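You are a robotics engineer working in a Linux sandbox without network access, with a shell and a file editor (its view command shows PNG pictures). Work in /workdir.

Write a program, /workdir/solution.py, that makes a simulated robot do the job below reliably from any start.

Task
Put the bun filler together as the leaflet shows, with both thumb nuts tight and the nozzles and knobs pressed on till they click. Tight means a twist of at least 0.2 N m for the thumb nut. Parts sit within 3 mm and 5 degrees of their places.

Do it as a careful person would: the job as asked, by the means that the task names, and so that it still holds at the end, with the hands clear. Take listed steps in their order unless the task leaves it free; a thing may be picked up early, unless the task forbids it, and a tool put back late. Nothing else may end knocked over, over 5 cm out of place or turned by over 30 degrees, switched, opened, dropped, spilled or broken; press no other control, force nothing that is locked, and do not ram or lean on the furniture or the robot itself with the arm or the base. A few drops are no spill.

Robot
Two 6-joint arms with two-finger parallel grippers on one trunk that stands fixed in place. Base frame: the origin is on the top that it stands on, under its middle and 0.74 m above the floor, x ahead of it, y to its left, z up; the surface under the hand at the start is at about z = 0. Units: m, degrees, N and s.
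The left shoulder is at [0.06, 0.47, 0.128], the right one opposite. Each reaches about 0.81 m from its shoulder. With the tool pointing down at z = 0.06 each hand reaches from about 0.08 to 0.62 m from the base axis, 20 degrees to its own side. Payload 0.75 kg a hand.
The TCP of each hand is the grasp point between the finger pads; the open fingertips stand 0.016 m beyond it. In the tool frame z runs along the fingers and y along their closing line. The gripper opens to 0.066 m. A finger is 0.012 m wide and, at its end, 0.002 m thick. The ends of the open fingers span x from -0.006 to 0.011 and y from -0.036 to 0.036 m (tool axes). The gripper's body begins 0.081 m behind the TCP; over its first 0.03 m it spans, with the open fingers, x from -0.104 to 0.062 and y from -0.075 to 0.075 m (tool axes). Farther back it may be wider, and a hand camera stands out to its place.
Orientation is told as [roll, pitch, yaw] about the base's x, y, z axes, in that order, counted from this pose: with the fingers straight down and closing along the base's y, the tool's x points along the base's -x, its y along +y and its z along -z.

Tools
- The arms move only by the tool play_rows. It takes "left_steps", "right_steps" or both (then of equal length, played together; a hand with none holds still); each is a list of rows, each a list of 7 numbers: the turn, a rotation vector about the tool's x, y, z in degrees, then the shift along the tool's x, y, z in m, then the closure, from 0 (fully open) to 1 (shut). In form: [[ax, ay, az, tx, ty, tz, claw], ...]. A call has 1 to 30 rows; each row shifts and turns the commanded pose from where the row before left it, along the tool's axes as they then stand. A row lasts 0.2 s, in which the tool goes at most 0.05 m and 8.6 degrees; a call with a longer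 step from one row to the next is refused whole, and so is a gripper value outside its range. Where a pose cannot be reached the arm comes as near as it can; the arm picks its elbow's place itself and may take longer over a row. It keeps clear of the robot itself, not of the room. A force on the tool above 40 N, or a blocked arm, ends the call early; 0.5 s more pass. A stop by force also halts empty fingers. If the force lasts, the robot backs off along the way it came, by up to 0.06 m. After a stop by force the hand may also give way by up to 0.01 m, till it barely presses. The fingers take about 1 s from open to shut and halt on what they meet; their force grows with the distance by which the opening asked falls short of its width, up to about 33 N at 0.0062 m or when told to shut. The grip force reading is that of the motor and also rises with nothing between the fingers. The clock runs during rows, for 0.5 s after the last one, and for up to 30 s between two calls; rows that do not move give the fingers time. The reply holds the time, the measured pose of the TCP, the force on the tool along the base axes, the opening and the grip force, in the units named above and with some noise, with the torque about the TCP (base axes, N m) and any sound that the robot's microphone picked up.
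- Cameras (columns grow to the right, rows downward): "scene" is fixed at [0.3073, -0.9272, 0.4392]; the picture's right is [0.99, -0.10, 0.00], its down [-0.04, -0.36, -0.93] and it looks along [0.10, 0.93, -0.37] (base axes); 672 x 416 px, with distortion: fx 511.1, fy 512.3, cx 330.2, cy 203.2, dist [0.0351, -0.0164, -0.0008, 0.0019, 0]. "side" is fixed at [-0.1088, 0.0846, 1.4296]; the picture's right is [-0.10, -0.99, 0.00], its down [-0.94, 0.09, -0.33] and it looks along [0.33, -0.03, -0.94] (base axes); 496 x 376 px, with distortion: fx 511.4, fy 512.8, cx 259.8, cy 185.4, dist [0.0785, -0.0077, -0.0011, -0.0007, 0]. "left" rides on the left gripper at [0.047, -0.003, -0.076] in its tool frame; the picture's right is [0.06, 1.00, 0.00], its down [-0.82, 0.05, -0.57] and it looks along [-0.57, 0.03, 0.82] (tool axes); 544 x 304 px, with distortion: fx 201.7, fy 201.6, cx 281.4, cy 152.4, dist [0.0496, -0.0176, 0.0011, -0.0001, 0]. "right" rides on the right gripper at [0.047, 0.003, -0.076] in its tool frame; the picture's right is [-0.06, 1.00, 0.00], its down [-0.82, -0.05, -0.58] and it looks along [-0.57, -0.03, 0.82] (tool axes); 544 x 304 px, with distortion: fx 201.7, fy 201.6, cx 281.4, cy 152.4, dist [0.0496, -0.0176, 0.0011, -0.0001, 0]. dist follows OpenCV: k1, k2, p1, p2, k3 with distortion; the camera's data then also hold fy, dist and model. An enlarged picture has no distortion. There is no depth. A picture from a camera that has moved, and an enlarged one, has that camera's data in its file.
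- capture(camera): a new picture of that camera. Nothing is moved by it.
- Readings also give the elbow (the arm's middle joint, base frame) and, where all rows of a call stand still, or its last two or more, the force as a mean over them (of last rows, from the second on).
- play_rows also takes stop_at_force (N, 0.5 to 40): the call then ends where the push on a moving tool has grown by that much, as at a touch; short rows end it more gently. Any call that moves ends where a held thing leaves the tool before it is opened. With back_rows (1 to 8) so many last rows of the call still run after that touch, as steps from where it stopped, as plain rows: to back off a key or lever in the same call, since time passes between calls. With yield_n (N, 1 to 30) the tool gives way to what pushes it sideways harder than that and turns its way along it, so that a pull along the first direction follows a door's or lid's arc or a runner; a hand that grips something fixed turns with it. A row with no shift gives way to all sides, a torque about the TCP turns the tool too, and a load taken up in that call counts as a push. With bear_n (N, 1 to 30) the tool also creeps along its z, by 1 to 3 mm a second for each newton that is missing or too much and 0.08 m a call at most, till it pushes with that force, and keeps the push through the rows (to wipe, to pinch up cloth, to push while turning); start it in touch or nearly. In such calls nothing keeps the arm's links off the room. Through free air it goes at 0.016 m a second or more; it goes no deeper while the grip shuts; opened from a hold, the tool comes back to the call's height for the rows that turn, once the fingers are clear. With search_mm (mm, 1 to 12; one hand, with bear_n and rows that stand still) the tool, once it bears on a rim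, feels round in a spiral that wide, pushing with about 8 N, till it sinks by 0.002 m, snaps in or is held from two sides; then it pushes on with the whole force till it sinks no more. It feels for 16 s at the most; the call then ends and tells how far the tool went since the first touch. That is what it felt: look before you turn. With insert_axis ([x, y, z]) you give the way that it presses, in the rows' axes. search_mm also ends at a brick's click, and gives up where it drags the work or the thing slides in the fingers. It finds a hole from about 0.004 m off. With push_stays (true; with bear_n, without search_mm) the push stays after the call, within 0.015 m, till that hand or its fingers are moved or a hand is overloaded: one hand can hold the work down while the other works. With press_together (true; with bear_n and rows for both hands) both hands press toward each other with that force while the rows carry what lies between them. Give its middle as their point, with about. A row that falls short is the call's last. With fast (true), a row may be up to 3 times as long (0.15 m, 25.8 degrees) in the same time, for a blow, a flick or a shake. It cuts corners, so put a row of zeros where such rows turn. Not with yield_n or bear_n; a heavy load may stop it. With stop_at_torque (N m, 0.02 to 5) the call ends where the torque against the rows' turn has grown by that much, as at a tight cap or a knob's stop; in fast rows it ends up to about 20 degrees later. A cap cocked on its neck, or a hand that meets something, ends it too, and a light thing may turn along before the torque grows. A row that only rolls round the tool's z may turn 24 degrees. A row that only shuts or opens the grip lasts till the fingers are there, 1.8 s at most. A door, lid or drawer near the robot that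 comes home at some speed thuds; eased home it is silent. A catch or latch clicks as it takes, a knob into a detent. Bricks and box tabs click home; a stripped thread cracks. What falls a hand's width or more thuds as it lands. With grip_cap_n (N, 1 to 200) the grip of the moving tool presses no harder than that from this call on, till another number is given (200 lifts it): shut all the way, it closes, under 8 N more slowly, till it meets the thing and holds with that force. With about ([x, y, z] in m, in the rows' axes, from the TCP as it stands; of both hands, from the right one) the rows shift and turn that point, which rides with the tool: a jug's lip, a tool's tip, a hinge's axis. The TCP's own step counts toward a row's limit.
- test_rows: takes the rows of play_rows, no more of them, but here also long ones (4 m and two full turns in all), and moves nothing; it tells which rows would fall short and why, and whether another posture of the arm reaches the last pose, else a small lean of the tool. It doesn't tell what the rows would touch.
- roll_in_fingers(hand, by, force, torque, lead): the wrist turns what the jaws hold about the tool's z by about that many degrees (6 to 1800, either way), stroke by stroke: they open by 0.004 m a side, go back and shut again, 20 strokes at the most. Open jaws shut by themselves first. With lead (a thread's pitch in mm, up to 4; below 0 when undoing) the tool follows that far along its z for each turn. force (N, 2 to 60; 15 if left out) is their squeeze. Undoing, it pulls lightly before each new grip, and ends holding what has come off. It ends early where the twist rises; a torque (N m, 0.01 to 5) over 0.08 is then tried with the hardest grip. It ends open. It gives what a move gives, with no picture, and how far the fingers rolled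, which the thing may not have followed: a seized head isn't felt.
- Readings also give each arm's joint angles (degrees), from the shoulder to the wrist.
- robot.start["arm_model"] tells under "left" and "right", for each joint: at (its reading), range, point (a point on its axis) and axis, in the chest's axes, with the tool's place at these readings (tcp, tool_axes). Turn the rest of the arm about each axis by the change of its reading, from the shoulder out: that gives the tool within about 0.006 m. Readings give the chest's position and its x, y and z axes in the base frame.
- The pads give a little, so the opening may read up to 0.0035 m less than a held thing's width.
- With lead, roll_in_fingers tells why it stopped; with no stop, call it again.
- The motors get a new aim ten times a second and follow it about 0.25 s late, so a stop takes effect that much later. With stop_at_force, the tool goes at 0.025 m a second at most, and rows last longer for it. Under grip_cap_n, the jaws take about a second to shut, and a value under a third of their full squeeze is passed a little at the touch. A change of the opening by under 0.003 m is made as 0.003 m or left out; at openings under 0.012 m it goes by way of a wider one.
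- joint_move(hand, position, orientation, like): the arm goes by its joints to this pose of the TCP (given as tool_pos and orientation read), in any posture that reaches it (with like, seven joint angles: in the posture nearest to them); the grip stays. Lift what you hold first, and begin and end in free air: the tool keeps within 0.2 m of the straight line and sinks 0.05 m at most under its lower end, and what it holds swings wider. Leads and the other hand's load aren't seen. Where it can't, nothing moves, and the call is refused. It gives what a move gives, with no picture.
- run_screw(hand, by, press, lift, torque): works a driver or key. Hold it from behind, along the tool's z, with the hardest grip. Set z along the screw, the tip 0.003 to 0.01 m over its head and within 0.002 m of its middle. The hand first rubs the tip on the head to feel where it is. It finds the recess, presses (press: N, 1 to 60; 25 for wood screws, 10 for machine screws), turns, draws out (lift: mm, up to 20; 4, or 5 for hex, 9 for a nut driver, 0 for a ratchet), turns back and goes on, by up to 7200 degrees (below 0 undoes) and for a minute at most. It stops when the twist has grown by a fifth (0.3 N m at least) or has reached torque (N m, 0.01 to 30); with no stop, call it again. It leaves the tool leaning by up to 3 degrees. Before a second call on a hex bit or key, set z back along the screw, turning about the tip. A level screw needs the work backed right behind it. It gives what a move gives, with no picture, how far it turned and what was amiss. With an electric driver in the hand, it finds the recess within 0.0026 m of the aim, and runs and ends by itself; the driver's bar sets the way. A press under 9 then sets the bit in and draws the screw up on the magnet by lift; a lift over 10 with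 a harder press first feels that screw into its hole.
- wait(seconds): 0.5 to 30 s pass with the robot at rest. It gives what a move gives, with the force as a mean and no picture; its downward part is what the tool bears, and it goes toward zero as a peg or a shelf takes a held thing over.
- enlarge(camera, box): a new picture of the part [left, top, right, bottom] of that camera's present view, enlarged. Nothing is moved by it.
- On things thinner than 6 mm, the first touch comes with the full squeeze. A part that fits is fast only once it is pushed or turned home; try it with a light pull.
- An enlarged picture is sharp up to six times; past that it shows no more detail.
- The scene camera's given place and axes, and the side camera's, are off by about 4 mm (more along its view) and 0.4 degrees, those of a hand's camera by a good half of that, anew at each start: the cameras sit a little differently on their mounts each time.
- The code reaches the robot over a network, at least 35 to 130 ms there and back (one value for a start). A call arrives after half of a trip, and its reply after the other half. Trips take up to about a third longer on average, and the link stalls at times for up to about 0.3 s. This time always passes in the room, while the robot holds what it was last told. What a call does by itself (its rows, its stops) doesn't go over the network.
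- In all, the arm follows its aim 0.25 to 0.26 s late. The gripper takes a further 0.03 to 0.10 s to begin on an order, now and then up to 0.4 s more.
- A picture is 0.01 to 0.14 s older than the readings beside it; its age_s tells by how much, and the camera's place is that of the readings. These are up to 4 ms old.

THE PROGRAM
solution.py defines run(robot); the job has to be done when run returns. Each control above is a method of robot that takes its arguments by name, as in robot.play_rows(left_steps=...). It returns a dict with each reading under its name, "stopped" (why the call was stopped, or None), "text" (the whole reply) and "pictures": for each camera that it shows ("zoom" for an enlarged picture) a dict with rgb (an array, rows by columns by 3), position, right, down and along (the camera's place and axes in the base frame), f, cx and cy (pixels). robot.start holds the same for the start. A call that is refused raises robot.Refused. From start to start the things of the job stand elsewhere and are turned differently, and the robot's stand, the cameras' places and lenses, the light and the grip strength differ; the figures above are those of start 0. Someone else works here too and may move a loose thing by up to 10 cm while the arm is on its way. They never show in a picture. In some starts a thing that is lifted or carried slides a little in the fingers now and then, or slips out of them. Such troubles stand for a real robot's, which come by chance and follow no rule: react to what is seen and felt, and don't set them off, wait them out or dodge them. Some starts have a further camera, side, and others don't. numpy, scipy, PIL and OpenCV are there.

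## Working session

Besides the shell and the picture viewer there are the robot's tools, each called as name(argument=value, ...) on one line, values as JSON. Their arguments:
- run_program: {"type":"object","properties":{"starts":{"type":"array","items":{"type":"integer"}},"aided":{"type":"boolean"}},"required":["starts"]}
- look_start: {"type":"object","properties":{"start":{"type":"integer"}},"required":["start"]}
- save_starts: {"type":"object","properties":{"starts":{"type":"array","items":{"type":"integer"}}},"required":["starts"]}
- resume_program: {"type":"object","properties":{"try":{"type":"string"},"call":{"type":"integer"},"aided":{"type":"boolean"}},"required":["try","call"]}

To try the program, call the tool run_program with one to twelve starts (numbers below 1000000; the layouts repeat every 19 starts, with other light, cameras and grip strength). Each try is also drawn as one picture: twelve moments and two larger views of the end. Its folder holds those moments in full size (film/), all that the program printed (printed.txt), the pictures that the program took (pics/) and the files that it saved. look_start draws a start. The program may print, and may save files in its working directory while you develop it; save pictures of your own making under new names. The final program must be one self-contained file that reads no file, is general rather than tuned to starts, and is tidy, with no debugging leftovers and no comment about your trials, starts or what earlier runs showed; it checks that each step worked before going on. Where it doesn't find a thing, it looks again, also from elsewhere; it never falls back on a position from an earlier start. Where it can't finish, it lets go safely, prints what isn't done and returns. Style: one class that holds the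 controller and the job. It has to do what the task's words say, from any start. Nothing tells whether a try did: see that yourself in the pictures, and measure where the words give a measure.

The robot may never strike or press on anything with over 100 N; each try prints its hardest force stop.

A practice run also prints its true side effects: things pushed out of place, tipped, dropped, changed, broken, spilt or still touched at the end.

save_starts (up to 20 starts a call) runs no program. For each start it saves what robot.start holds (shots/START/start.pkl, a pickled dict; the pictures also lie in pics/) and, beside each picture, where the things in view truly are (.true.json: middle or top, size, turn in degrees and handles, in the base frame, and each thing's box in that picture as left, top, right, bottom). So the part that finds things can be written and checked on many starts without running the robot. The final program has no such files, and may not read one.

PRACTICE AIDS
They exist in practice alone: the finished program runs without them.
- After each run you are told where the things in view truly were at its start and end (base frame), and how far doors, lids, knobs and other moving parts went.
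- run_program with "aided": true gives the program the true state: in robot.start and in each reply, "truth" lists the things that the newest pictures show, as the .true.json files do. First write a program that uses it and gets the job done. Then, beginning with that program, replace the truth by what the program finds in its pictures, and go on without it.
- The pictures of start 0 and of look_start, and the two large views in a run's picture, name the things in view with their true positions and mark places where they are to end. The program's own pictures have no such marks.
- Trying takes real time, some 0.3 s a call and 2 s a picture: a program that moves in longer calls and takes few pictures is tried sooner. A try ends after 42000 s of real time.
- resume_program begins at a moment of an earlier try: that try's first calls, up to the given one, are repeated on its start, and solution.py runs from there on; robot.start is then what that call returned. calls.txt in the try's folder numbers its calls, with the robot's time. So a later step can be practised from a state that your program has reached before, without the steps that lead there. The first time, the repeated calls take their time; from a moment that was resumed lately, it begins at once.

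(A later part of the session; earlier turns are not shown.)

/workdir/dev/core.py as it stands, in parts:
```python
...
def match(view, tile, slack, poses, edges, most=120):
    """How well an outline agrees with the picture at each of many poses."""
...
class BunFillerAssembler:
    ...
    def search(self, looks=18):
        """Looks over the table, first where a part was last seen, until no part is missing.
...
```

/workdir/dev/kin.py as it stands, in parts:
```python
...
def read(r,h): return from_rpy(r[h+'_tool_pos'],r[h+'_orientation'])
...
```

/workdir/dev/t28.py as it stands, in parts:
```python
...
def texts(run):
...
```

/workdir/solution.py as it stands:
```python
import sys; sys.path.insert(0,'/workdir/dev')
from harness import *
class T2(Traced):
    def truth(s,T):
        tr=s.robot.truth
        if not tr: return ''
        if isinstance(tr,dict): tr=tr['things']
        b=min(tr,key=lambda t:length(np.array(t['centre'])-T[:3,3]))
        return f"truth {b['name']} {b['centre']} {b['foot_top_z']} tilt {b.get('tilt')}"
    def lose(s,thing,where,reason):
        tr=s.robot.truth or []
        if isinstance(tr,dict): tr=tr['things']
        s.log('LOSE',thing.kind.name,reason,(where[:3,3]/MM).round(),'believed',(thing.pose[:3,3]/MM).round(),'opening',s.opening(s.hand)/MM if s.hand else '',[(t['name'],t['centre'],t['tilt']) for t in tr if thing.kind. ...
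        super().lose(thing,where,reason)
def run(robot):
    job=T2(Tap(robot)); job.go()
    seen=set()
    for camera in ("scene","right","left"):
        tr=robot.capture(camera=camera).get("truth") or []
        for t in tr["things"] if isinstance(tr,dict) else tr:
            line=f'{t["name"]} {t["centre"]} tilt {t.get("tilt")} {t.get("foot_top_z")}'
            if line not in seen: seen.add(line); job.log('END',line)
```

run_program(starts=[1334,1337,954,956], aided=true)

```text
start 1334: the program ran to its end; ended at 1763 s after 1326 calls; force stops 0; side effects: none; picture: runs/076_start1334/film.png
truly, at the start (base frame, m): filler base middle [0.398, 0.17, 0.076], turned -90.0 degrees; inlet valve middle [0.138, 0.036, 0.011], turned -80.0 degrees; outlet valve middle [0.252, -0.135, 0.011], turned -113.0 degrees; pump barrel middle [0.27, 0.474, 0.035], turned 40.0 degrees; piston middle [0.472, -0.088, 0.044], turned 6.0 degrees; rod guide middle [0.539, -0.238, 0.008], turned -56.0 degrees; inlet valve middle [0.339, -0.119, 0.011], turned -47.0 degrees; outlet valve middle [0.429, -0.118, 0.011], turned 177.0 degrees; pump barrel middle [0.288, 0.351, 0.035], turned 100.0 degrees; piston middle [0.261, 0.12, 0.044], turned 55.0 degrees; rod guide middle [0.268, 0.235, 0.008], turned -153.0 degrees; clamp plate middle [0.135, 0.221, 0.005], turned 50.0 degrees; push bar middle [0.503, 0.449, 0.007], turned 110.0 degrees; hopper lid middle [0.636, 0.505, 0.018], turned -36.0 degrees; thumb nut middle [0.344, -0.21, 0.011], turned -94.0 degrees; nozzle middle [0.19, -0.046, 0.018], turned 134.0 degrees
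truly, at the end (base frame, m): filler base middle [0.397, 0.17, 0.076], turned -90.0 degrees; inlet valve middle [0.414, 0.137, 0.047], turned -97.0 degrees; pump barrel middle [0.414, 0.138, 0.071], turned -3.0 degrees; piston middle [0.414, 0.084, 0.108], turned 67.0 degrees; rod guide middle [0.413, 0.084, 0.108], turned -13.0 degrees; inlet valve middle [0.414, 0.083, 0.047], turned -19.0 degrees; outlet valve middle [0.358, 0.083, 0.047], turned -124.0 degrees; pump barrel middle [0.414, 0.084, 0.071], turned -2.0 degrees; piston middle [0.414, 0.138, 0.108], turned 75.0 degrees; rod guide middle [0.414, 0.138, 0.108], turned -153.0 degrees; clamp plate middle [0.415, 0.11, 0.048], turned 90.0 degrees; push bar middle [0.414, 0.111, 0.135], turned 89.0 degrees; hopper lid middle [0.401, 0.282, 0.161], turned -66.0 degrees; thumb nut middle [0.414, 0.025, 0.063], turned -85.0 degrees; nozzle middle [0.357, 0.083, 0.07], turned 12.0 degrees; thumb nut middle [0.414, 0.195, 0.063], turned 10.0 degrees
Setback: the nozzle is not between the fingers

start 1337: the program ran to its end; ended at 1780 s after 1313 calls; force stops 0; side effects: none; picture: runs/076_start1337/film.png
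truly, at the start (base frame, m): filler base middle [0.366, -0.009, 0.076], turned -87.0 degrees; inlet valve middle [0.485, 0.109, 0.011], turned 51.0 degrees; outlet valve middle [0.494, 0.154, 0.011], turned 61.0 degrees; pump barrel middle [0.164, 0.005, 0.035], turned -72.0 degrees; piston middle [0.256, -0.175, 0.044], turned -114.0 degrees; rod guide middle [0.477, -0.404, 0.008], turned -159.0 degrees; inlet valve middle [0.327, -0.221, 0.011], turned 8.0 degrees; outlet valve middle [0.155, 0.123, 0.011], turned 133.0 degrees; pump barrel middle [0.452, 0.427, 0.035], turned 97.0 degrees; piston middle [0.211, -0.233, 0.044], turned -167.0 degrees; rod guide middle [0.304, -0.363, 0.008], turned -134.0 degrees; clamp plate middle [0.217, 0.28, 0.005], turned 22.0 degrees; push bar middle [0.39, 0.257, 0.007], turned 146.0 degrees; hopper lid middle [0.548, 0.313, 0.018], turned -38.0 degrees; thumb nut middle [0.124, -0.258, 0.011], turned -112.0 degrees; nozzle middle [0.138, -0.161, 0.018], turned 142.0 degrees
truly, at the end (base frame, m): filler base middle [0.366, -0.009, 0.076], turned -87.0 degrees; inlet valve middle [0.388, -0.094, 0.048], turned -23.0 degrees; outlet valve middle [0.332, -0.098, 0.047], turned -44.0 degrees; pump barrel middle [0.386, -0.041, 0.071], turned -146.0 degrees; piston middle [0.388, -0.096, 0.108], turned -125.0 degrees; rod guide middle [0.386, -0.041, 0.108], turned -111.0 degrees; inlet valve middle [0.385, -0.041, 0.047], turned 38.0 degrees; outlet valve middle [0.328, -0.044, 0.047], turned 152.0 degrees; pump barrel middle [0.388, -0.096, 0.071], turned 12.0 degrees; piston middle [0.386, -0.041, 0.108], turned 174.0 degrees; rod guide middle [0.387, -0.096, 0.108], turned -116.0 degrees; clamp plate middle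 [0.387, -0.068, 0.048], turned -87.0 degrees; push bar middle [0.386, -0.069, 0.135], turned 92.0 degrees; hopper lid middle [0.364, 0.104, 0.161], turned -50.0 degrees; thumb nut middle [0.382, 0.017, 0.063], turned -104.0 degrees; nozzle middle [0.332, -0.098, 0.07], turned 0.0 degrees

start 954: the program ran to its end; ended at 1861 s after 1391 calls; force stops 0; side effects: none; picture: runs/076_start954/film.png
truly, at the start (base frame, m): filler base middle [0.398, 0.17, 0.076], turned -90.0 degrees; inlet valve middle [0.138, 0.036, 0.011], turned -80.0 degrees; outlet valve middle [0.252, -0.135, 0.011], turned -113.0 degrees; pump barrel middle [0.27, 0.474, 0.035], turned 40.0 degrees; piston middle [0.472, -0.088, 0.044], turned 6.0 degrees; rod guide middle [0.539, -0.238, 0.008], turned -56.0 degrees; inlet valve middle [0.339, -0.119, 0.011], turned -47.0 degrees; outlet valve middle [0.429, -0.118, 0.011], turned 177.0 degrees; pump barrel middle [0.288, 0.351, 0.035], turned 100.0 degrees; piston middle [0.261, 0.12, 0.044], turned 55.0 degrees; rod guide middle [0.268, 0.235, 0.008], turned -153.0 degrees; clamp plate middle [0.135, 0.221, 0.005], turned 50.0 degrees; push bar middle [0.503, 0.449, 0.007], turned 110.0 degrees; hopper lid middle [0.636, 0.505, 0.018], turned -36.0 degrees; thumb nut middle [0.344, -0.21, 0.011], turned -94.0 degrees; nozzle middle [0.19, -0.046, 0.018], turned 134.0 degrees
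truly, at the end (base frame, m): filler base middle [0.396, 0.17, 0.076], turned -90.0 degrees; inlet valve middle [0.414, 0.137, 0.047], turned -110.0 degrees; outlet valve middle [0.357, 0.137, 0.047], turned -68.0 degrees; pump barrel middle [0.412, 0.137, 0.071], turned -4.0 degrees; piston middle [0.412, 0.083, 0.108], turned 53.0 degrees; rod guide middle [0.412, 0.084, 0.108], turned -11.0 degrees; outlet valve middle [0.357, 0.083, 0.047], turned -123.0 degrees; pump barrel middle [0.412, 0.083, 0.071], turned 4.0 degrees; piston middle [0.412, 0.137, 0.108], turned 72.0 degrees; rod guide middle [0.412, 0.137, 0.108], turned -76.0 degrees; clamp plate middle [0.413, 0.11, 0.048], turned 90.0 degrees; push bar middle [0.412, 0.11, 0.135], turned 90.0 degrees; hopper lid middle [0.401, 0.281, 0.161], turned -66.0 degrees; thumb nut middle [0.413, 0.025, 0.063], turned -100.0 degrees; nozzle middle [0.357, 0.083, 0.07], turned -7.0 degrees; thumb nut middle [0.414, 0.195, 0.063], turned 20.0 degrees
Setback: the left hand cannot turn freely
Setback: the rod guide is not where it was

start 956: the program ran to its end; ended at 1849 s after 1361 calls; force stops 0; side effects: none; picture: runs/076_start956/film.png
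truly, at the start (base frame, m): filler base middle [0.408, 0.063, 0.076], turned -88.0 degrees; inlet valve middle [0.308, 0.159, 0.011], turned -166.0 degrees; outlet valve middle [0.25, 0.097, 0.011], turned -103.0 degrees; pump barrel middle [0.691, 0.32, 0.035], turned 154.0 degrees; piston middle [0.457, -0.249, 0.044], turned 101.0 degrees; rod guide middle [0.3, -0.029, 0.008], turned -100.0 degrees; inlet valve middle [0.234, 0.179, 0.011], turned -164.0 degrees; outlet valve middle [0.504, 0.077, 0.011], turned 103.0 degrees; pump barrel middle [0.421, 0.28, 0.035], turned -68.0 degrees; piston middle [0.105, -0.104, 0.044], turned -47.0 degrees; rod guide middle [0.4, -0.232, 0.008], turned 102.0 degrees; clamp plate middle [0.27, 0.414, 0.005], turned 67.0 degrees; push bar middle [0.528, 0.296, 0.007], turned -172.0 degrees; hopper lid middle [0.477, 0.406, 0.018], turned -153.0 degrees; thumb nut middle [0.254, -0.143, 0.011], turned -67.0 degrees; nozzle middle [0.584, -0.258, 0.018], turned 155.0 degrees
truly, at the end (base frame, m): filler base middle [0.408, 0.064, 0.076], turned -88.0 degrees; outlet valve middle [0.371, 0.029, 0.047], turned -98.0 degrees; pump barrel middle [0.428, -0.023, 0.071], turned 98.0 degrees; piston middle [0.427, 0.032, 0.108], turned 173.0 degrees; rod guide middle [0.426, 0.032, 0.108], turned -86.0 degrees; inlet valve middle [0.426, 0.031, 0.047], turned -146.0 degrees; outlet valve middle [0.373, -0.025, 0.047], turned 119.0 degrees; pump barrel middle [0.426, 0.032, 0.071], turned -56.0 degrees; piston middle [0.428, -0.023, 0.108], turned -75.0 degrees; rod guide middle [0.428, -0.023, 0.108], turned 120.0 degrees; clamp plate middle [0.427, 0.005, 0.048], turned -88.0 degrees; push bar middle [0.427, 0.005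, 0.135], turned 89.0 degrees; hopper lid middle [0.408, 0.176, 0.161], turned 176.0 degrees; thumb nut middle [0.431, -0.081, 0.063], turned -75.0 degrees; nozzle middle [0.371, -0.025, 0.071], turned 15.0 degrees; thumb nut middle [0.424, 0.089, 0.063], turned -121.0 degrees
Setback: the push bar is not between the fingers
Setback: the push bar is not between the fingers
```

```bash
cd /workdir && cp dev/final_075.py solution.py; for s in 954 1334; do echo == $s; awk '/STEP 7/,/STEP 9/' runs/076_start$s/log.txt | grep -v "measure_\|locate\|placement \(fit\|seek\)" | cut -c1-190; done; echo; grep -h "PLACED nozzle\|PLACED knob" runs/076_*/log.txt | cut -c1-200
```

```text
== 954
[391 625s] STEP 7 thumb nut
[391 625s] PLAN thumb nut [ 344. -208.    1.] right 5/5 cost 5.0 h5 to [180.  50.   0.] 1s
[391 625s] PLAN thumb nut [265.   9.   1.] left 5/5 cost 3.0 h5 to seat 1s
[391 625s] PICK thumb nut left [265.   9.   1.] cost 3.00 slant 0.00 lean 5.00
[395 633s]    settle True 1 [-0.2 -0.8  1.2]
[397 634s]    settle True 1 [-0.8 -1.1  1.2]
[400 637s]    hold [ 3.1  0.3 11.6] axis [-4.8 -0.1] w 26.80
[400 637s] checkpoint pre7
[404 645s]    hold [ 3.1  0.4 11.6] axis [-5.6 -0.1] w 26.80
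[405 648s]    settle True 1 [-0.9 -0.7  0.7]
[406 649s]    stir from [ 2.7 -0.9 15.3] F [2.0, -5.0, 14.0]
[407 652s]   SINK True [ 1.  -0.3  7.9] F [5.2, -3.9, 5.2]
[413 658s] PLACED thumb nut [ 0.1 -0.1  8.8 -0.3 -1.2 -0. ] clicked False truth filler base [0.398, 0.17, 0.076] [0.0, 0.151] tilt 0
[413 658s] STROKES left48 tilt-3,-0/e87 2s
[417 666s]    settle True 1 [-0.  -0.6  2.1]
[419 667s]    settle True 1 [0.1 0.1 0.1]
[424 672s]    turn 1 [ 1.2  2.3 -3. ] twist 0.09 windup 0.60
[427 676s]    settle True 2 [ 0.7 -0.5  0.9]
[445 695s]    settle True 1 [ 0.2 -0.  -0.9]
[452 702s]    turn 7 [1.1 3.3 0.2] twist 0.06 windup 1.18
[464 716s]    turn 10 [1.6 4.3 2.1] twist 0.11 windup 1.03
[468 720s]    turn 11 [1.6 3.8 2.9] twist 0.12 windup 0.53
[470 722s]    settle True 1 [-0.1 -0.4  0.7]
[477 729s]    turn 13 [ 0.4 -0.   0. ] twist -0.04 windup 0.59
[487 740s]    settle True 1 [-0.7 -0.  -0.6]
[494 747s]    turn 17 [1.2 3.1 0.3] twist 0.14 windup 0.98
[502 756s]    turn 19 [1.3 3.7 2. ] twist 0.03 windup 0.58
[512 768s]    settle True 1 [1.  0.4 0. ]
[527 784s]    turn 25 [-0.2 -1.  -0.9] twist 0.03 windup 0.93
[551 810s]    turn 31 [ 0.  -1.  -2.2] twist 0.06 windup 0.60
[553 812s]    settle True 1 [-0.9  0.5  0.2]
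[568 828s]    turn 35 [1.4 4.  1.6] twist 0.14 windup 0.54
[572 833s]    turn 36 [1.4 4.1 2.4] twist 0.10 windup 0.45
[576 837s]    turn 37 [1.5 3.5 2.9] twist 0.06 windup 0.37
[578 839s]    settle True 1 [ 0.8 -0.3  0.2]
[601 862s]    turn 43 [ 0.2 -0.2 -1.5] twist 0.01 windup 0.66
[625 885s]    turn 49 [ 0.4  0.  -2.7] twist -0.02 windup 0.68
[641 901s]    turn 53 [ 0.5  0.5 -2.9] twist 0.35 windup 2.06
[645 905s]    turn 54 [ 0.4 -0.2 -3.2] twist 0.47 windup 2.44
[647 908s] SCREWED True 54
[651 912s] PLACED thumb nut [-0.2 -0.2  0.6 -0.7 -0.5 -0. ] clicked False truth filler base [0.398, 0.17, 0.076] [0.0, 0.151] tilt 0
[651 912s] checkpoint 7
[651 912s] STEP 8 thumb nut
[651 912s] PLAN thumb nut [ 344. -208.    1.] right 20/20 cost 4.2 h20 to seat 0s
[651 912s] PICK thumb nut right [ 344. -208.    1.] cost 4.21 slant 0.00 lean 20.00
[656 922s]    settle True 1 [-0.5  0.5  1.9]
[658 924s]    settle True 1 [-1.1  0.5  0. ]
[661 926s]    hold [ 2.5 -0.1 12.1] axis [-20.6   0. ] w 26.00
[661 926s] checkpoint pre8
[664 930s]    hold [ 2.5 -0.1 12.1] axis [-20.9   0.2] w 26.00
[665 932s]    settle True 1 [-1.1 -0.4 -0.5]
[666 933s]   SINK True [-0.5 -0.6  8.2] F [2.8, 3.2, 2.5]
[672 939s] PLACED thumb nut [-0.2 -0.2  7.4  0.2 -0.6 -0. ] clicked False truth thumb nut [0.415, 0.025, 0.071] [0.06, 0.082] tilt 0
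[672 939s] STROKES left120 tilt-5,-3/e48 1s
[677 950s]    settle True 1 [-1.1 -0.4  0.6]
[681 954s]    settle True 3 [ 0.4  0.8 -0.3]
[686 960s]    turn 1 [ 0.6 -1.1  1.1] twist 0.07 windup 0.67
[689 964s]    settle True 2 [-0.6  0.1  1.3]
[701 980s] STOP stopped in row 6 (left hand): the arm was blocked (hand on something outside); the commanded pose is now the m
[701 980s] PRINT Setback: the left hand cannot turn freely
[704 983s] STEP 8 thumb nut
[708 988s] PLACED thumb nut [ 0.6 -0.6  6.4 -0.5  0.8  0. ] clicked False truth thumb nut [0.413, 0.025, 0.069] [0.058, 0.08] tilt 0
[708 988s] STROKES left72 tilt-3,6/e53 1s
[713 996s]    settle True 2 [ 1.3  0.6 -0.8]
[716 999s]    settle True 2 [-0.2  0.3  0.8]
[721 1004s]    turn 1 [-2.1 -0.7 -1.6] twist 0.02 windup 0.38
[724 1008s]    settle True 2 [-0.2 -1.1  0.6]
[734 1019s]    settle True 1 [ 0.2  0.5 -1.5]
[749 1037s]    turn 7 [-3.3 -1.7  3. ] twist 0.07 windup 0.67
[755 1044s]    settle True 1 [0.  0.2 1.6]
[773 1066s]    settle True 2 [ 0.3 -0.6  0.3]
[776 1069s]    turn 13 [-3.3 -1.9  0.2] twist 0.04 windup 0.86
[787 1081s]    settle True 2 [-0.8 -0.1 -0. ]
[796 1090s]    settle True 1 [ 1.2  0.7 -1.9]
[803 1097s]    turn 19 [-3.4 -3.8  2.6] twist 0.03 windup 0.94
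[805 1098s]    settle True 1 [ 0.1 -0.5  1.4]
[812 1105s]    turn 21 [-2.4 -1.1  0.6] twist 0.10 windup 0.60
[826 1119s]    settle True 1 [ 0.2  0.3 -0.6]
[829 1122s]    turn 25 [-2.4 -1.5 -2. ] twist 0.02 windup 0.30
[833 1125s]    turn 26 [-2.7 -1.9 -3.1] twist 0.13 windup 0.69
[835 1127s]    settle True 1 [-0.   0.1  0.6]
[849 1141s]    settle True 2 [-0.7  0.  -0.9]
[855 1146s]    settle True 2 [-0.6  0.8 -2.3]
[858 1149s]    turn 31 [-2.5 -1.  -0.8] twist 0.03 windup 0.57
[868 1159s]    settle True 1 [ 0.3 -0.9  1. ]
[883 1174s]    turn 37 [-2.8 -1.5 -4.3] twist 0.14 windup 1.50
[885 1176s]    settle True 1 [0.2 0.5 0.4]
[888 1178s]    turn 38 [-2.4 -0.1  0.7] twist 0.50 windup 2.32
[892 1182s]    turn 39 [-2.5 -1.2  2.2] twist 0.26 windup 1.51
[894 1184s] SCREWED True 39
[898 1189s] PLACED thumb nut [-0.3 -0.   1.   0.5  1.2  0. ] clicked False truth thumb nut [0.413, 0.025, 0.063] [0.052, 0.074] tilt 0
[898 1189s] checkpoint 8
[898 1189s] STEP 9 piston
== 1334
[388 594s] STEP 7 thumb nut
[388 594s] PLAN thumb nut [ 342. -209.   -1.] right 5/5 cost 5.0 h5 to [180.  50.   0.] 1s
[388 594s] PLAN thumb nut [265.   7.  -2.] left 5/5 cost 3.0 h5 to seat 0s
[388 594s] PICK thumb nut left [265.   7.  -2.] cost 2.99 slant 0.00 lean 5.00
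[392 603s]    settle True 1 [1.7 0.6 2.4]
[394 605s]    settle True 1 [0.4 0.7 0.7]
[397 608s]    hold [ 1.7  0.1 11.5] axis [-4.2 -0.1] w 26.60
[397 608s] checkpoint pre7
[401 616s]    hold [ 1.9  0.2 11.5] axis [-4.8 -0.1] w 26.40
[402 618s]    settle True 1 [ 0.2 -0.5  2.1]
[403 620s]    stir from [ 0.4 -0.  15.2] F [1.1, -2.5, 10.6]
[404 623s]   SINK True [-0.3 -1.   7.2] F [-4.6, 2.4, 0.3]
[410 628s] PLACED thumb nut [ 0.1 -0.6  8.1  0.1 -0.9  0. ] clicked False truth filler base [0.398, 0.17, 0.076] [0.0, 0.151] tilt 0
[410 628s] STROKES left48 tilt-3,-0/e87 3s
[414 636s]    settle True 1 [-0.   0.4  0.2]
[416 638s]    settle True 1 [ 0.3 -0.2 -0.3]
[421 643s]    turn 1 [-0.4  1.7 -2.5] twist -0.01 windup 0.72
[423 645s]    settle True 1 [-0.4  0.3 -1.9]
[429 652s]    settle True 1 [-0.5  0.1 -1.2]
[432 655s]    turn 3 [-0.   2.5 -0.8] twist 0.10 windup 0.54
[448 673s]    turn 7 [0.4 2.7 2.9] twist 0.08 windup 0.47
[458 684s]    settle True 1 [ 0.3 -0.8  1. ]
[473 701s]    turn 13 [-0.5 -0.1  0.9] twist 0.02 windup 0.73
[497 728s]    turn 19 [-0.5  0.2 -0.6] twist 0.05 windup 0.78
[521 755s]    turn 25 [-0.7 -0.3 -1.6] twist 0.05 windup 0.60
[533 768s]    turn 28 [-0.7  0.1 -1.2] twist 0.13 windup 0.80
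[545 781s]    turn 31 [-0.6  0.2 -1.4] twist 0.04 windup 0.90
[569 806s]    turn 37 [-0.3  0.3 -2.2] twist 0.09 windup 0.86
[571 808s]    settle True 1 [-0.5 -0.2 -0.4]
[594 831s]    turn 43 [-0.4  2.   3.2] twist 0.04 windup 0.46
[596 833s]    settle True 1 [0.8 0.2 0.8]
[619 856s]    turn 49 [-0.2  0.5 -0.4] twist 0.07 windup 0.39
[639 876s]    turn 54 [-0.3 -0.4 -0.6] twist 0.31 windup 1.97
[643 880s]    turn 55 [ 0.4 -1.6 -0.9] twist 0.29 windup 2.06
[645 883s] SCREWED True 55
[649 888s] PLACED thumb nut [ 0.  -0.2 -0.  -0.9 -0.4 -0. ] clicked False truth filler base [0.398, 0.17, 0.076] [0.0, 0.151] tilt 0
[649 888s] checkpoint 7
[649 888s] STEP 8 thumb nut
[649 888s] PLAN thumb nut [ 342. -209.   -1.] right 20/20 cost 4.2 h20 to seat 0s
[649 888s] PICK thumb nut right [ 342. -209.   -1.] cost 4.25 slant 0.00 lean 20.00
[654 897s]    settle True 1 [-0.3  0.1  1.2]
[656 899s]    settle True 1 [-0.7 -0.   0.6]
[659 902s]    hold [ 2.6  0.1 12.9] axis [-20.6  -0. ] w 26.20
[659 902s] checkpoint pre8
[662 905s]    hold [ 2.8  0.1 12.6] axis [-21.1   0.1] w 26.20
[664 908s]    settle True 2 [-0.6 -0.2 -0.9]
[665 909s]   SINK True [-0.3  0.2 10.2] F [1.4, 1.7, 2.8]
[671 914s] PLACED thumb nut [-0.2 -0.4  7.9 -0.5  0.2 -0. ] clicked False truth thumb nut [0.415, 0.025, 0.071] [0.06, 0.082] tilt 0
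[671 914s] STROKES left120 tilt-5,-3/e48 1s
[676 926s]    settle True 1 [ 1.4 -1.3  1.3]
[679 929s]    settle True 2 [-0.   1.6  0.4]
[681 931s]    settle True 1 [ 0.2 -0.6  1.9]
[685 937s]    turn 1 [-1.3  0.5 -0.5] twist 0.05 windup 1.04
[689 941s]    settle True 3 [ 0.6 -0.1  0.4]
[703 960s]    settle True 2 [0.4 0.  0.1]
[714 975s]    turn 7 [-3.6  0.8 -0.3] twist 0.06 windup 0.98
[718 981s]    turn 8 [-4.1  0.9 -1.9] twist 0.12 windup 0.76
[738 1010s]    turn 13 [-3.7  0.7 -2.5] twist 0.07 windup 0.77
[741 1013s]    settle True 2 [-0.9  0.4  0.4]
[756 1028s]    settle True 3 [ 0.2  0.4 -1.2]
[763 1036s]    settle True 3 [ 0.5 -0.   0.5]
[770 1044s]    turn 19 [-0.9  0.9 -2.6] twist 0.07 windup 0.22
[777 1050s]    settle True 2 [-0.2  0.4 -1.8]
[796 1069s]    turn 25 [-0.3  1.4  3.4] twist -0.01 windup 0.63
[798 1071s]    settle True 1 [ 0.9 -0.4  2.5]
[821 1094s]    turn 31 [-1.9  0.1 -3.2] twist 0.01 windup 0.67
[823 1096s]    settle True 1 [-0.6  1.2 -2.3]
[836 1109s]    settle True 1 [ 0.9 -1.1  1. ]
[839 1112s]    turn 35 [-2.9  0.1 -0.3] twist 0.36 windup 1.80
[843 1116s]    turn 36 [-6.1 -1.7 -2.3] twist 0.14 windup 1.02
[846 1119s]    settle True 2 [0.4 0.8 1.8]
[849 1122s]    turn 37 [-0.3  1.3  1.4] twist 0.16 windup 1.16
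[853 1126s]    turn 38 [-6.7 -1.8  0. ] twist 0.20 windup 1.52
[857 1130s]    turn 39 [-9.4 -2.  -1. ] twist 0.26 windup 1.16
[859 1133s] SCREWED True 39
[863 1137s] PLACED thumb nut [ 1.1 -0.5 -0.2 -1.   0.8  0. ] clicked False truth thumb nut [0.414, 0.025, 0.063] [0.052, 0.074] tilt 0
[863 1137s] checkpoint 8
[863 1137s] STEP 9 piston

[1109 1456s] PLACED knob [ 0.1 -0.6 -0.7  0.2 -0.8 -0. ] clicked True truth push bar [0.415, 0.11, 0.135] [0.128, 0.142] tilt 0
[1156 1523s] PLACED knob [-0.1 -0.  -0.   0.2  0.2  0. ] clicked True truth push bar [0.414, 0.111, 0.135] [0.128, 0.142] tilt 0
[1224 1624s] PLACED nozzle [ 0.5  2.3 -1.   3.9  0.1  0. ] clicked True truth outlet valve [0.358, 0.137, 0.047] [0.036, 0.058] tilt 0
[1287 1715s] PLACED nozzle [ 0.8  0.7 -0.6  1.2  0.1 -0. ] clicked True truth nozzle [0.357, 0.083, 0.07] [0.036, 0.105] tilt 1
[1149 1555s] PLACED knob [-0.2 -0.1  1.   0.2 -0.2  0. ] clicked True truth push bar [0.386, -0.07, 0.135] [0.128, 0.142] tilt 0
[1176 1589s] PLACED knob [-0.1 -0.5  0.1  0.   0.6 -0. ] clicked True truth push bar [0.386, -0.069, 0.135] [0.128, 0.142] tilt 0
[1222 1658s] PLACED nozzle [-0.3  0.4 -0.1  0.7  0.6 -0. ] clicked True truth outlet valve [0.328, -0.044, 0.047] [0.036, 0.059] tilt 2
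[1279 1739s] PLACED nozzle [-0.2  0.3 -0.1  0.5  0.4 -0. ] clicked True truth nozzle [0.332, -0.098, 0.07] [0.036, 0.105] tilt 1
[1188 1580s] PLACED knob [-0.1  0.7 -0.  -0.5 -0.4  0. ] clicked True truth push bar [0.412, 0.109, 0.135] [0.128, 0.142] tilt 0
[1228 1638s] PLACED knob [ 0.   0.6 -0.1 -0.5 -0.6  0. ] clicked True truth push bar [0.412, 0.11, 0.135] [0.128, 0.142] tilt 0
[1274 1705s] PLACED nozzle [-0.2  0.2  0.1  0.3  0.5  0. ] clicked True truth outlet valve [0.357, 0.137, 0.047] [0.036, 0.058] tilt 0
[1336 1795s] PLACED nozzle [ 0.3  0.2  0.   0.3  0.5 -0. ] clicked True truth nozzle [0.357, 0.083, 0.07] [0.036, 0.104] tilt 1
[1174 1582s] PLACED knob [-0.7  0.5  0.2 -0.2 -0.1 -0. ] clicked True truth push bar [0.427, 0.005, 0.135] [0.128, 0.142] tilt 0
[1213 1635s] PLACED knob [ 0.6  0.4  0.5  0.2  0.2 -0. ] clicked False truth push bar [0.427, 0.005, 0.135] [0.128, 0.142] tilt 0
[1230 1657s] PLACED knob [-0.1 -0.2 -0.4 -0.4  0.7  0. ] clicked True truth push bar [0.427, 0.005, 0.135] [0.128, 0.142] tilt 0
[1282 1738s] PLACED nozzle [ 0.1 -0.   0.6  0.4  1.4 -0. ] clicked True truth outlet valve [0.371, 0.029, 0.047] [0.036, 0.058] tilt 0
[1328 1805s] PLACED nozzle [-0.   2.  -0.7  3.4 -0.   0. ] clicked True truth nozzle [0.371, -0.025, 0.071] [0.036, 0.106] tilt 4
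```

```bash
cd /workdir && grep -n "settle False" runs/076_start1337/log.txt | cut -c1-150; grep -n "STEP\|PICK\|PLAN" runs/076_start1337/log.txt | cut -c1-150; python - <<'E'
import re
# where did the setback of 075_start1337 fall?  picture gaps in calls.txt
L=[l.split() for l in open('/workdir/runs/075_start1337/calls.txt')]
print(len(L))
E
```

```text
43:[175 341s] STEP 0 inlet valve
44:[175 341s] PLAN inlet valve [ 323. -222.   -0.] right 5/5 cost 3.9 h5 to seat 1s
45:[175 341s] PLAN inlet valve [483. 109.  -1.] left 10/10 cost 7.2 h10 to [230. -50.   0.] 2s
46:[175 341s] PICK inlet valve right [ 323. -222.   -0.] cost 3.88 slant 0.00 lean 5.00
67:[206 398s] STEP 1 inlet valve
68:[206 398s] PLAN inlet valve [483. 109.  -1.] left 10/10 cost 7.0 h10 to [230. -50.   0.] 3s
69:[206 398s] PICK inlet valve left [483. 109.  -1.] cost 6.96 slant 0.00 lean 10.00
80:[221 426s] PLAN inlet valve [232. -52.   1.] right 0/0 cost 3.7 h0 to seat 1s
81:[221 426s] PICK inlet valve right [232. -52.   1.] cost 3.74 slant 0.00 lean 0.00
110:[263 478s] STEP 2 outlet valve
111:[263 478s] PLAN outlet valve [150. 124.   0.] left 10/10 cost 4.7 h10 to seat 1s
112:[263 478s] PLAN outlet valve [489. 156.   0.] left 15/15 cost 8.9 h15 to seat 5s
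113:[263 478s] PICK outlet valve left [150. 124.   0.] cost 4.68 slant 0.00 lean 10.00
133:[295 522s] STEP 3 outlet valve
134:[295 522s] PLAN outlet valve [489. 156.   0.] left 15/15 cost 10.3 h15 to [230. -50.  -0.] 5s
135:[295 522s] PICK outlet valve left [489. 156.   0.] cost 10.28 slant 0.00 lean 15.00
146:[310 551s] PLAN outlet valve [231. -53.   2.] right 0/0 cost 3.7 h0 to seat 1s
147:[310 551s] PICK outlet valve right [231. -53.   2.] cost 3.74 slant 0.00 lean 0.00
169:[345 595s] STEP 4 barrel
170:[345 595s] PLAN barrel [159.   6.  -1.] right 10/10 cost 2.3 h10 to seat 0s
171:[345 595s] PLAN barrel [446. 429.  -1.] left 20/20 cost 4.1 h20 to seat 0s
172:[345 595s] PICK barrel right [159.   6.  -1.] cost 2.27 slant 0.00 lean 10.00
193:[369 626s] STEP 5 barrel
194:[369 626s] PLAN barrel [446. 429.  -1.] left 5/5 cost 4.0 h5 to [230.   0.   0.] 0s
195:[369 626s] PICK barrel left [446. 429.  -1.] cost 4.04 slant 0.00 lean 5.00
206:[386 653s] PLAN barrel [232.   0.   0.] right 5/5 cost 2.0 h5 to seat 0s
207:[386 653s] PICK barrel right [232.   0.   0.] cost 2.02 slant 0.00 lean 5.00
228:[413 687s] STEP 6 clamp plate
229:[413 687s] PLAN clamp plate [212. 282.   1.] left 0/0 cost 4.6 h0 to [205.   0.   0.] 0s
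230:[413 687s] PICK clamp plate left [212. 282.   1.] cost 4.62 slant 0.00 lean 0.00
241:[429 713s] PLAN clamp plate [207.   0.   1.] right 5/5 cost 2.5 h5 to seat 0s
242:[429 713s] PICK clamp plate right [207.   0.   1.] cost 2.51 slant 0.00 lean 5.00
264:[460 754s] STEP 7 thumb nut
265:[460 754s] PLAN thumb nut [ 120. -259.   -0.] right 15/15 cost 3.6 h15 to seat 0s
266:[460 754s] PLAN thumb nut [472. -19.  -1.] right 15/15 cost 5.2 h15 to seat 0s
267:[460 754s] PICK thumb nut right [ 120. -259.   -0.] cost 3.62 slant 0.00 lean 15.00
327:[699 1016s] STEP 8 thumb nut
328:[699 1016s] PLAN thumb nut [472. -19.  -1.] right 15/15 cost 4.5 h15 to seat 0s
329:[699 1016s] PICK thumb nut right [472. -19.  -1.] cost 4.47 slant 0.00 lean 15.00
381:[920 1259s] STEP 9 piston
382:[920 1259s] PLAN piston [ 258. -173.    1.] right 10/10 cost 3.2 h10 to seat 0s
383:[920 1259s] PLAN piston [ 210. -233.   -1.] right 10/10 cost 3.2 h10 to seat 0s
384:[920 1259s] PICK piston right [ 210. -233.   -1.] cost 3.19 slant 0.00 lean 10.00
415:[983 1336s] STEP 10 piston
416:[983 1336s] PLAN piston [ 258. -173.    1.] right 5/5 cost 2.4 h5 to seat 0s
417:[983 1336s] PICK piston right [ 258. -173.    1.] cost 2.41 slant 0.00 lean 5.00
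440:[1015 1380s] STEP 11 rod guide
441:[1015 1380s] PLAN rod guide [ 304. -364.    0.] right 15/15 cost 3.9 h15 to seat 0s
442:[1015 1380s] PLAN rod guide [ 474. -404.   -1.] right 15/15 cost 3.9 h15 to seat 0s
443:[1015 1380s] PICK rod guide right [ 474. -404.   -1.] cost 3.92 slant 0.00 lean 15.00
466:[1045 1418s] STEP 12 rod guide
467:[1045 1418s] PLAN rod guide [ 304. -364.    0.] right 5/5 cost 3.1 h5 to seat 0s
468:[1045 1418s] PICK rod guide right [ 304. -364.    0.] cost 3.12 slant 0.00 lean 5.00
490:[1078 1457s] STEP 13 push bar
491:[1078 1457s] PLAN push bar [393. 253.   0.] left 5/5 cost 4.4 h5 to [155.   0.   0.] 0s
492:[1078 1457s] PICK push bar left [393. 253.   0.] cost 4.39 slant 0.00 lean 5.00
503:[1093 1481s] PLAN push bar [157.  -2.   1.] right 10/10 cost 3.0 h10 to seat 0s
504:[1093 1481s] PICK push bar right [157.  -2.   1.] cost 3.03 slant 0.00 lean 10.00
526:[1123 1521s] STEP 14 knob
527:[1123 1521s] PLAN knob [ 584. -312.    0.] right 10/10 cost 4.3 h10 to seat 0s
528:[1123 1521s] PLAN knob [ 532. -394.   -1.] right 10/10 cost 4.3 h10 to seat 0s
529:[1123 1521s] PICK knob right [ 584. -312.    0.] cost 4.30 slant 0.00 lean 10.00
552:[1149 1555s] STEP 15 knob
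553:[1149 1555s] PLAN knob [ 532. -394.   -1.] right 5/5 cost 3.1 h5 to seat 0s
554:[1149 1555s] PICK knob right [ 532. -394.   -1.] cost 3.07 slant 0.00 lean 5.00
577:[1176 1589s] STEP 16 nozzle
578:[1176 1589s] PLAN nozzle [ 422. -255.   17.] right -40/50 cost 17.8 h50 to [230.   0.   0.] 1s
579:[1176 1589s] PLAN nozzle [ 164. -180.   20.] right 5/5 cost 20.0 h-85 to [138. 104.  18.] 1s
580:[1176 1589s] PICK nozzle right [ 422. -255.   17.] cost 17.80 slant 0.00 lean -40.00
591:[1191 1618s] PLAN nozzle [230.  -1.   1.] right 5/5 cost 2.1 h5 to seat 0s
592:[1191 1618s] PLAN nozzle [ 164. -180.   20.] right 0/0 cost 20.4 h90 to [113.  21.  18.] 1s
593:[1191 1618s] PICK nozzle right [230.  -1.   1.] cost 2.06 slant 0.00 lean 5.00
617:[1222 1658s] STEP 17 nozzle
618:[1222 1658s] PLAN nozzle [ 164. -180.   20.] right 5/5 cost 20.0 h-85 to [138. 104.  18.] 1s
619:[1222 1658s] PICK nozzle right [ 164. -180.   20.] cost 19.99 slant 0.00 lean 5.00
630:[1236 1683s] PLAN nozzle [137. 104.  19.] right 50/-40 cost 17.6 h-40 to [ 155. -150.    0.] 0s
631:[1236 1683s] PICK nozzle right [137. 104.  19.] cost 17.61 slant 0.00 lean 50.00
642:[1251 1706s] PLAN nozzle [ 155. -150.    1.] right 5/5 cost 2.0 h5 to seat 0s
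643:[1251 1706s] PICK nozzle right [ 155. -150.    1.] cost 2.05 slant 0.00 lean 5.00
666:[1279 1739s] STEP 18 lid
667:[1279 1739s] PLAN lid [543. 315.  -0.] left 0/0 cost 2.2 h0 to seat 0s
668:[1279 1739s] PICK lid left [543. 315.  -0.] cost 2.21 slant 0.00 lean 0.00
1322
```

```bash
cd /workdir && python - <<'E'
import re
t=open('runs/076_start954/texts.txt').read().split('--- ')
for b in t:
    m=re.match(r'(\d+) ',b)
    if m and 682<=int(m.group(1))<=702:
        g=lambda k:(re.search(k+r': (.*)',b) or [0,''])[1]
        print(b.split('\n')[0][:45].ljust(46),g('left_tool_pos'),g('left_orientation'),'F',g('left_force'),'T',g('left_torque'),g('left_gripper_width'),g('left_joint angles'))
E
grep -n "TIGHT\|LAST_TURNS\|NUT_OPENING\|CATCH_HEIGHT" src/b_parts.py; sed -n '/^def steps/,$p' src/b_parts.py | head -60; grep -n "nozzle" src/b_parts.py
```

```text
682 play_rows {'left_steps': 3}                [0.4128, 0.027, 0.0814] [-4.8, 2.0, 97.0] F [13.8, -15.9, 0.7] T [0.2, 0.1, 0.0] 0.0352 [52.6, 44.4, 0.0, 49.4, -3.1, 82.0, 149.9]
683 play_rows {'left_steps': 1}                [0.4123, 0.0267, 0.0818] [-4.7, 2.1, 97.4] F [9.0, -13.3, -0.7] T [0.12, 0.03, 0.03] 0.0264 [52.6, 44.3, 0.0, 49.6, -3.0, 81.9, 150.4]
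684 play_rows {'left_steps': 2}                [0.4121, 0.0267, 0.0815] [-4.9, 2.4, 97.4] F [1.7, -1.4, 7.4] T [-0.14, -0.05, -0.02] 0.0264 [52.6, 44.0, 0.0, 50.2, -3.0, 81.3, 150.4]
685 play_rows {'left_steps': 6}                [0.4139, 0.0238, 0.0815] [-0.1, -6.1, -21.6] F [2.6, -2.9, 1.4] T [-0.39, -0.07, 0.06] 0.0264 [52.7, 44.2, 0.0, 50.0, -3.1, 80.6, 31.4]
686 play_rows {'left_steps': 1}                [0.4109, 0.0257, 0.0804] [0.5, -5.2, -22.4] F [-1.4, 1.9, 2.1] T [-0.07, -0.11, 0.03] 0.034 [52.8, 44.2, 0.0, 50.0, -3.1, 81.5, 30.7]
687 play_rows {'left_steps': 6}                [0.4112, 0.0283, 0.0785] [-4.7, 1.8, 97.2] F [1.8, -2.8, 2.4] T [0.11, 0.05, -0.03] 0.034 [52.6, 44.2, 0.0, 50.5, -3.2, 81.4, 150.2]
688 play_rows {'left_steps': 2}                [0.4111, 0.0275, 0.0808] [-4.5, 1.8, 97.6] F [-11.0, 14.1, -3.1] T [-0.13, -0.16, -0.04] 0.034 [52.6, 44.4, 0.0, 49.6, -3.1, 82.2, 150.6]
689 play_rows {'left_steps': 2}                [0.4124, 0.0256, 0.0819] [-4.5, 1.8, 97.6] F [-11.5, 15.5, -3.0] T [-0.08, -0.18, -0.02] 0.034 [52.6, 45.0, 0.0, 48.2, -3.1, 82.9, 150.6]
690 play_rows {'left_steps': 1}                [0.412, 0.0252, 0.0819] [-4.6, 1.7, 97.6] F [-4.6, 7.6, 2.0] T [-0.1, 0.2, -0.05] 0.0264 [52.7, 45.0, 0.0, 48.2, -3.1, 83.0, 150.6]
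691 play_rows {'left_steps': 6}                [0.4125, 0.0243, 0.0808] [0.5, -5.1, -21.6] F [-1.2, -0.9, 3.4] T [-0.12, 0.23, 0.04] 0.026 [52.7, 45.1, 0.0, 48.4, -3.0, 82.5, 31.4]
692 play_rows {'left_steps': 1}                [0.4129, 0.0245, 0.0806] [0.7, -5.2, -22.2] F [0.9, -1.0, 2.1] T [0.1, 0.2, 0.05] 0.0352 [52.7, 45.1, 0.0, 48.4, -3.2, 82.5, 30.8]
693 play_rows {'left_steps': 6}                [0.412, 0.0249, 0.0804] [-4.5, 1.7, 96.7] F [-7.8, 10.4, -1.7] T [-0.16, -0.13, -0.02] 0.0352 [52.7, 45.1, 0.0, 48.4, -3.0, 82.7, 149.8]
694 play_rows {'left_steps': 1}                [0.4124, 0.0248, 0.0804] [-4.6, 1.8, 97.3] F [4.5, -6.5, 9.8] T [0.2, 0.36, 0.0] 0.0264 [52.7, 45.1, 0.0, 48.4, -3.1, 82.6, 150.4]
695 play_rows {'left_steps': 6}                [0.4127, 0.0243, 0.0799] [0.4, -5.0, -21.7] F [-8.3, 11.5, 0.3] T [-0.48, -0.05, 0.01] 0.026 [52.7, 45.1, 0.0, 48.5, -2.9, 82.4, 31.3]
696 play_rows {'left_steps': 1}                [0.4131, 0.0246, 0.0799] [0.5, -5.0, -22.3] F [-1.2, 1.5, 2.0] T [0.03, 0.09, 0.04] 0.0352 [52.7, 45.1, 0.0, 48.4, -3.0, 82.4, 30.7]
697 play_rows {'left_steps': 6}                [0.4126, 0.0253, 0.0784] [-4.6, 1.7, 97.1] F [4.8, -6.9, 3.4] T [0.12, 0.14, -0.04] 0.0352 [52.7, 45.2, 0.0, 48.6, -3.1, 82.4, 150.1]
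698 play_rows {'left_steps': 1}                [0.4124, 0.0262, 0.0774] [-4.5, 1.5, 97.3] F [1.2, -2.6, 2.9] T [0.11, 0.22, 0.01] 0.0264 [52.7, 45.2, 0.0, 48.8, -3.1, 82.4, 150.3]
699 play_rows {'left_steps': 6}                [0.4139, 0.0237, 0.0779] [0.4, -5.2, -22.0] F [3.2, -2.9, 2.2] T [-0.38, -0.06, 0.02] 0.026 [52.6, 45.3, 0.0, 48.5, -3.0, 82.0, 30.9]
700 play_rows {'left_steps': 1}                [0.4122, 0.0243, 0.0778] [0.8, -5.0, -22.5] F [-2.6, 3.4, -1.5] T [-0.13, -0.03, 0.03] 0.0348 [52.8, 45.3, 0.0, 48.5, -3.2, 82.4, 30.6]
701 play_rows {'left_steps': 6}                [0.4171, 0.0268, 0.0838] [-4.5, -4.7, 39.5] F [0.2, 0.0, 2.3] T [0.15, -0.03, -0.02] 0.0348 [52.9, 45.0, 0.0, 47.9, -4.9, 82.7, 92.6]
702 play_rows {'left_steps': 1}                [0.4167, 0.0251, 0.0844] [-4.8, -4.3, 39.3] F [-0.8, -0.2, -0.3] T [0.05, -0.06, 0.0] 0.0424 [52.8, 45.0, 0.0, 47.8, -4.4, 82.5, 92.3]
127:THREAD_PITCH, THREAD_LENGTH, LAST_TURNS, TIGHT = 1.25 * MM, 8 * MM, 2.8 * MM, 0.25
128:NUT_OPENING = KINDS["thumb nut"].width + 7 * MM
129:CATCH_HEIGHT, ATTEMPTS = 3 * MM, 14
def steps(name, places, height, gate, over=0, finish="set", force=6, proud=2.2, mate=None, aside=0):
    """Steps of the leaflet, in mm.

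    The part's foot ends at height over the table, has a narrow fit to find at gate and has to be brought in above
    over.  It is pushed home with that force (N) and may then be seen to stand so much proud of its seat.  The mate
    is the part that it meets at the gate; one that would hide its mates is lined up from aside.
    """
    return [Record(kind=KINDS[name], seat=shift(x * MM, y * MM, height * MM), finish=finish, force=force,
                   proud=proud * MM, gate=(gate - height) * MM, over=(max(over, gate) - height) * MM, mate=mate,
                   aside=aside * MM) for x, y in places]


MIDDLE = [tuple(np.mean(INLETS, 0))]
STEPS = (steps("inlet valve", INLETS, DECK, 44, force=24, proud=1.5)
         + steps("outlet valve", OUTLETS, DECK, 44, force=24, proud=1.5)
         + steps("barrel", INLETS, DECK, 44, 58)
         + steps("clamp plate", MIDDLE, 43, 106, mate="barrel")
         + steps("thumb nut", STUDS, 52, 68, finish="screw")
         + steps("piston", INLETS, 64, 106, force=15, mate="barrel")
         + steps("rod guide", INLETS, 100, 127.5, 152, force=15, mate="piston")
         + steps("push bar", MIDDLE, 127.5, 152, mate="piston", aside=36)
         + steps("knob", INLETS, 142.5, 152, finish="click", force=27, mate="piston")
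         + steps("nozzle", OUTLETS, DECK, 44, 58, finish="click", force=27)
         + steps("lid", [HOPPER], 143.5, 151, force=15))
THREAD_PITCH, THREAD_LENGTH, LAST_TURNS, TIGHT = 1.25 * MM, 8 * MM, 2.8 * MM, 0.25
NUT_OPENING = KINDS["thumb nut"].width + 7 * MM
CATCH_HEIGHT, ATTEMPTS = 3 * MM, 14
96:    kind("nozzle", "grey", lathe([(0, 24), (14.3, 24), (14.3, 0), (17.9, 0), (17.9, 27), (5.9, 35), (3.4, 35),
125:         + steps("nozzle", OUTLETS, DECK, 44, 58, finish="click", force=27)
```

```bash
cd /workdir && for r in 076_start1334:16 076_start956:17 076_start954:16 076_start1337:17; do d=${r%:*}; k=${r#*:}; echo "== $d $k"; awk "/STEP $k nozzle/,/checkpoint $k\$/" runs/$d/log.txt | tail -16 | grep -v "measure_\(filler\|seat\)" | cut -c1-330; done
```

```text
== 076_start1334 16
[1202 1598s]      measure_hold fit q0.70 e272 [-0.   0.1  0.3 -0.2  0.   0. ]
[1202 1598s]      measure_hold seek q0.70 e272 [-0.   0.1  0.3 -0.2 -0.   0. ]
[1202 1598s]    hold [ 3.3 -0.2 12. ] axis [-4.5 -0.5] w 6.70
[1205 1602s]    settle False 3 [-1.3  2.  -0.5]
[1208 1605s]    settle True 3 [-0.  -1.1 -1.3]
[1209 1606s]    stir from [4.5 3.4 8.3] F [1.5, -3.5, 16.3]
[1212 1612s]   BEAR 6 False 6:1.4,-2.7,8.4/9 0:0.1,-0.5,5.7/-1
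[1213 1613s]   SINK True [2.  3.1 4.8] F [1.0, -1.3, 11.4]
[1217 1617s] TEXT ['heard: snap'] ['heard']
[1218 1618s]   PRESS 27 True 6:2.7,-1.2,4.6/8 9:2.5,-0.8,3.6/15 12:1.5,-0.5,2.5/20 15:-2.5,-0.2,-0.3/22 0:-2.3,-0.2,-0.3/2
[1224 1624s]      placement fit q0.57 e396 [0.5 0.6 0.6 3.9 0.1 0. ]
[1224 1624s]      placement seek q0.60 e392 [ 0.5  0.8 -3.3  4.5  0.  -0. ]
[1224 1624s] PLACED nozzle [ 0.5  2.3 -1.   3.9  0.1  0. ] clicked True truth outlet valve [0.358, 0.137, 0.047] [0.036, 0.058] tilt 0
[1224 1624s] checkpoint 16
== 076_start956 17
[1310 1783s]    hold [ 2.5 -0.1 10.8] axis [-9.6 -0.5] w 7.00
[1310 1783s] checkpoint pre17
[1313 1787s]      measure_hold fit q0.62 e284 [-0.   0.   0.   0.1  0.   0. ]
[1313 1787s]      measure_hold seek q0.63 e284 [-0.   0.   0.   0.1  0.   0. ]
[1313 1787s]    hold [ 2.6 -0.1 10.8] axis [-9.5 -0.6] w 7.00
[1314 1789s]    settle True 1 [0.5 1.4 1. ]
[1315 1791s]    settle True 1 [-0.4  0.5  0. ]
[1316 1792s]   SINK True [-1.6  1.4  5.2] F [5.6, 9.2, 14.5]
[1321 1797s] TEXT ['heard: snap'] ['heard']
[1322 1799s]   PRESS 27 True 6:1.8,1.6,4.8/13 9:0.8,-0.1,3.6/18 12:-1.0,-0.7,2.2/18 15:-1.9,-0.8,1.9/19 18:-2.5,-0.9,-0.7/18 0:-2.4,-0.8,-1.0/4
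[1328 1805s]      placement fit q0.46 e397 [ 0.3  0.6  0.7  3.4 -0.   0. ]
[1328 1805s]      placement seek q0.47 e397 [ 0.3  0.8 -3.2  4.  -0.   0. ]
[1328 1805s] PLACED nozzle [-0.   2.  -0.7  3.4 -0.   0. ] clicked True truth nozzle [0.371, -0.025, 0.071] [0.036, 0.106] tilt 4
[1328 1805s] checkpoint 17
== 076_start954 16
[1255 1683s]    hold [ 2.7 -0.1 11.8] axis [-4.9 -0.3] w 6.80
[1255 1683s] checkpoint pre16
[1258 1687s]      measure_hold fit q0.65 e280 [ 0.1  0.   0.1 -0.2 -0.   0. ]
[1258 1687s]      measure_hold seek q0.65 e280 [ 0.1  0.   0.1 -0.2 -0.1  0. ]
[1258 1687s]    hold [ 2.9  0.  11.7] axis [-4.7 -0.3] w 6.80
[1260 1690s]    settle True 2 [-0.2 -1.  -2.1]
[1261 1691s]    settle True 1 [-0.1  0.   1.5]
[1263 1694s]   SINK True [0.2 1.  5.2] F [-1.5, 2.7, 9.2]
[1267 1698s] TEXT ['heard: snap'] ['heard']
[1268 1699s]   PRESS 27 True 6:-0.3,1.3,4.5/8 9:-0.1,1.1,3.6/14 12:0.1,0.5,2.8/14 15:-0.3,0.5,-0.4/15 0:0.4,0.4,-0.4/14
[1274 1705s]      placement fit q0.59 e396 [-0.2  0.5 -0.2  0.3  0.5  0. ]
[1274 1705s]      placement seek q0.59 e396 [-0.2  0.6 -4.3  0.4  0.5  0. ]
[1274 1705s] PLACED nozzle [-0.2  0.2  0.1  0.3  0.5  0. ] clicked True truth outlet valve [0.357, 0.137, 0.047] [0.036, 0.058] tilt 0
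[1274 1705s] checkpoint 16
== 076_start1337 17
[1261 1717s]    hold [ 3.4 -0.1 12.1] axis [-4.7 -0.5] w 6.90
[1261 1717s] checkpoint pre17
[1264 1721s]      measure_hold fit q0.42 e272 [ 0.1  0.1 -0.1  0.  -0.3  0. ]
[1264 1721s]      measure_hold seek q0.41 e270 [ 0.1  0.2 -0.5 -0.3 -0.3 -0. ]
[1264 1721s]    hold [ 3.3  0.1 12.2] axis [-4.6 -0.3] w 6.90
[1265 1723s]    settle True 1 [-0.   0.9  0.5]
[1266 1725s]    settle True 1 [ 0.5  0.1 -0.7]
[1267 1726s]   SINK True [-0.8  0.8  4.8] F [1.1, 1.5, 12.1]
[1272 1731s] TEXT ['heard: snap'] ['heard']
[1273 1732s]   PRESS 27 True 6:0.8,0.8,4.5/10 9:0.4,1.0,4.3/14 12:0.5,0.5,3.3/17 15:0.5,0.6,0.8/18 15:0.3,0.2,0.1/16 0:0.2,-0.0,0.3/1
[1279 1739s]      placement fit q0.53 e400 [-0.1  0.4 -0.2  0.5  0.4 -0. ]
[1279 1739s]      placement seek q0.53 e400 [-0.2  0.4 -4.2  0.6  0.5 -0. ]
[1279 1739s] PLACED nozzle [-0.2  0.3 -0.1  0.5  0.4 -0. ] clicked True truth nozzle [0.332, -0.098, 0.07] [0.036, 0.105] tilt 1
[1279 1739s] checkpoint 17
```

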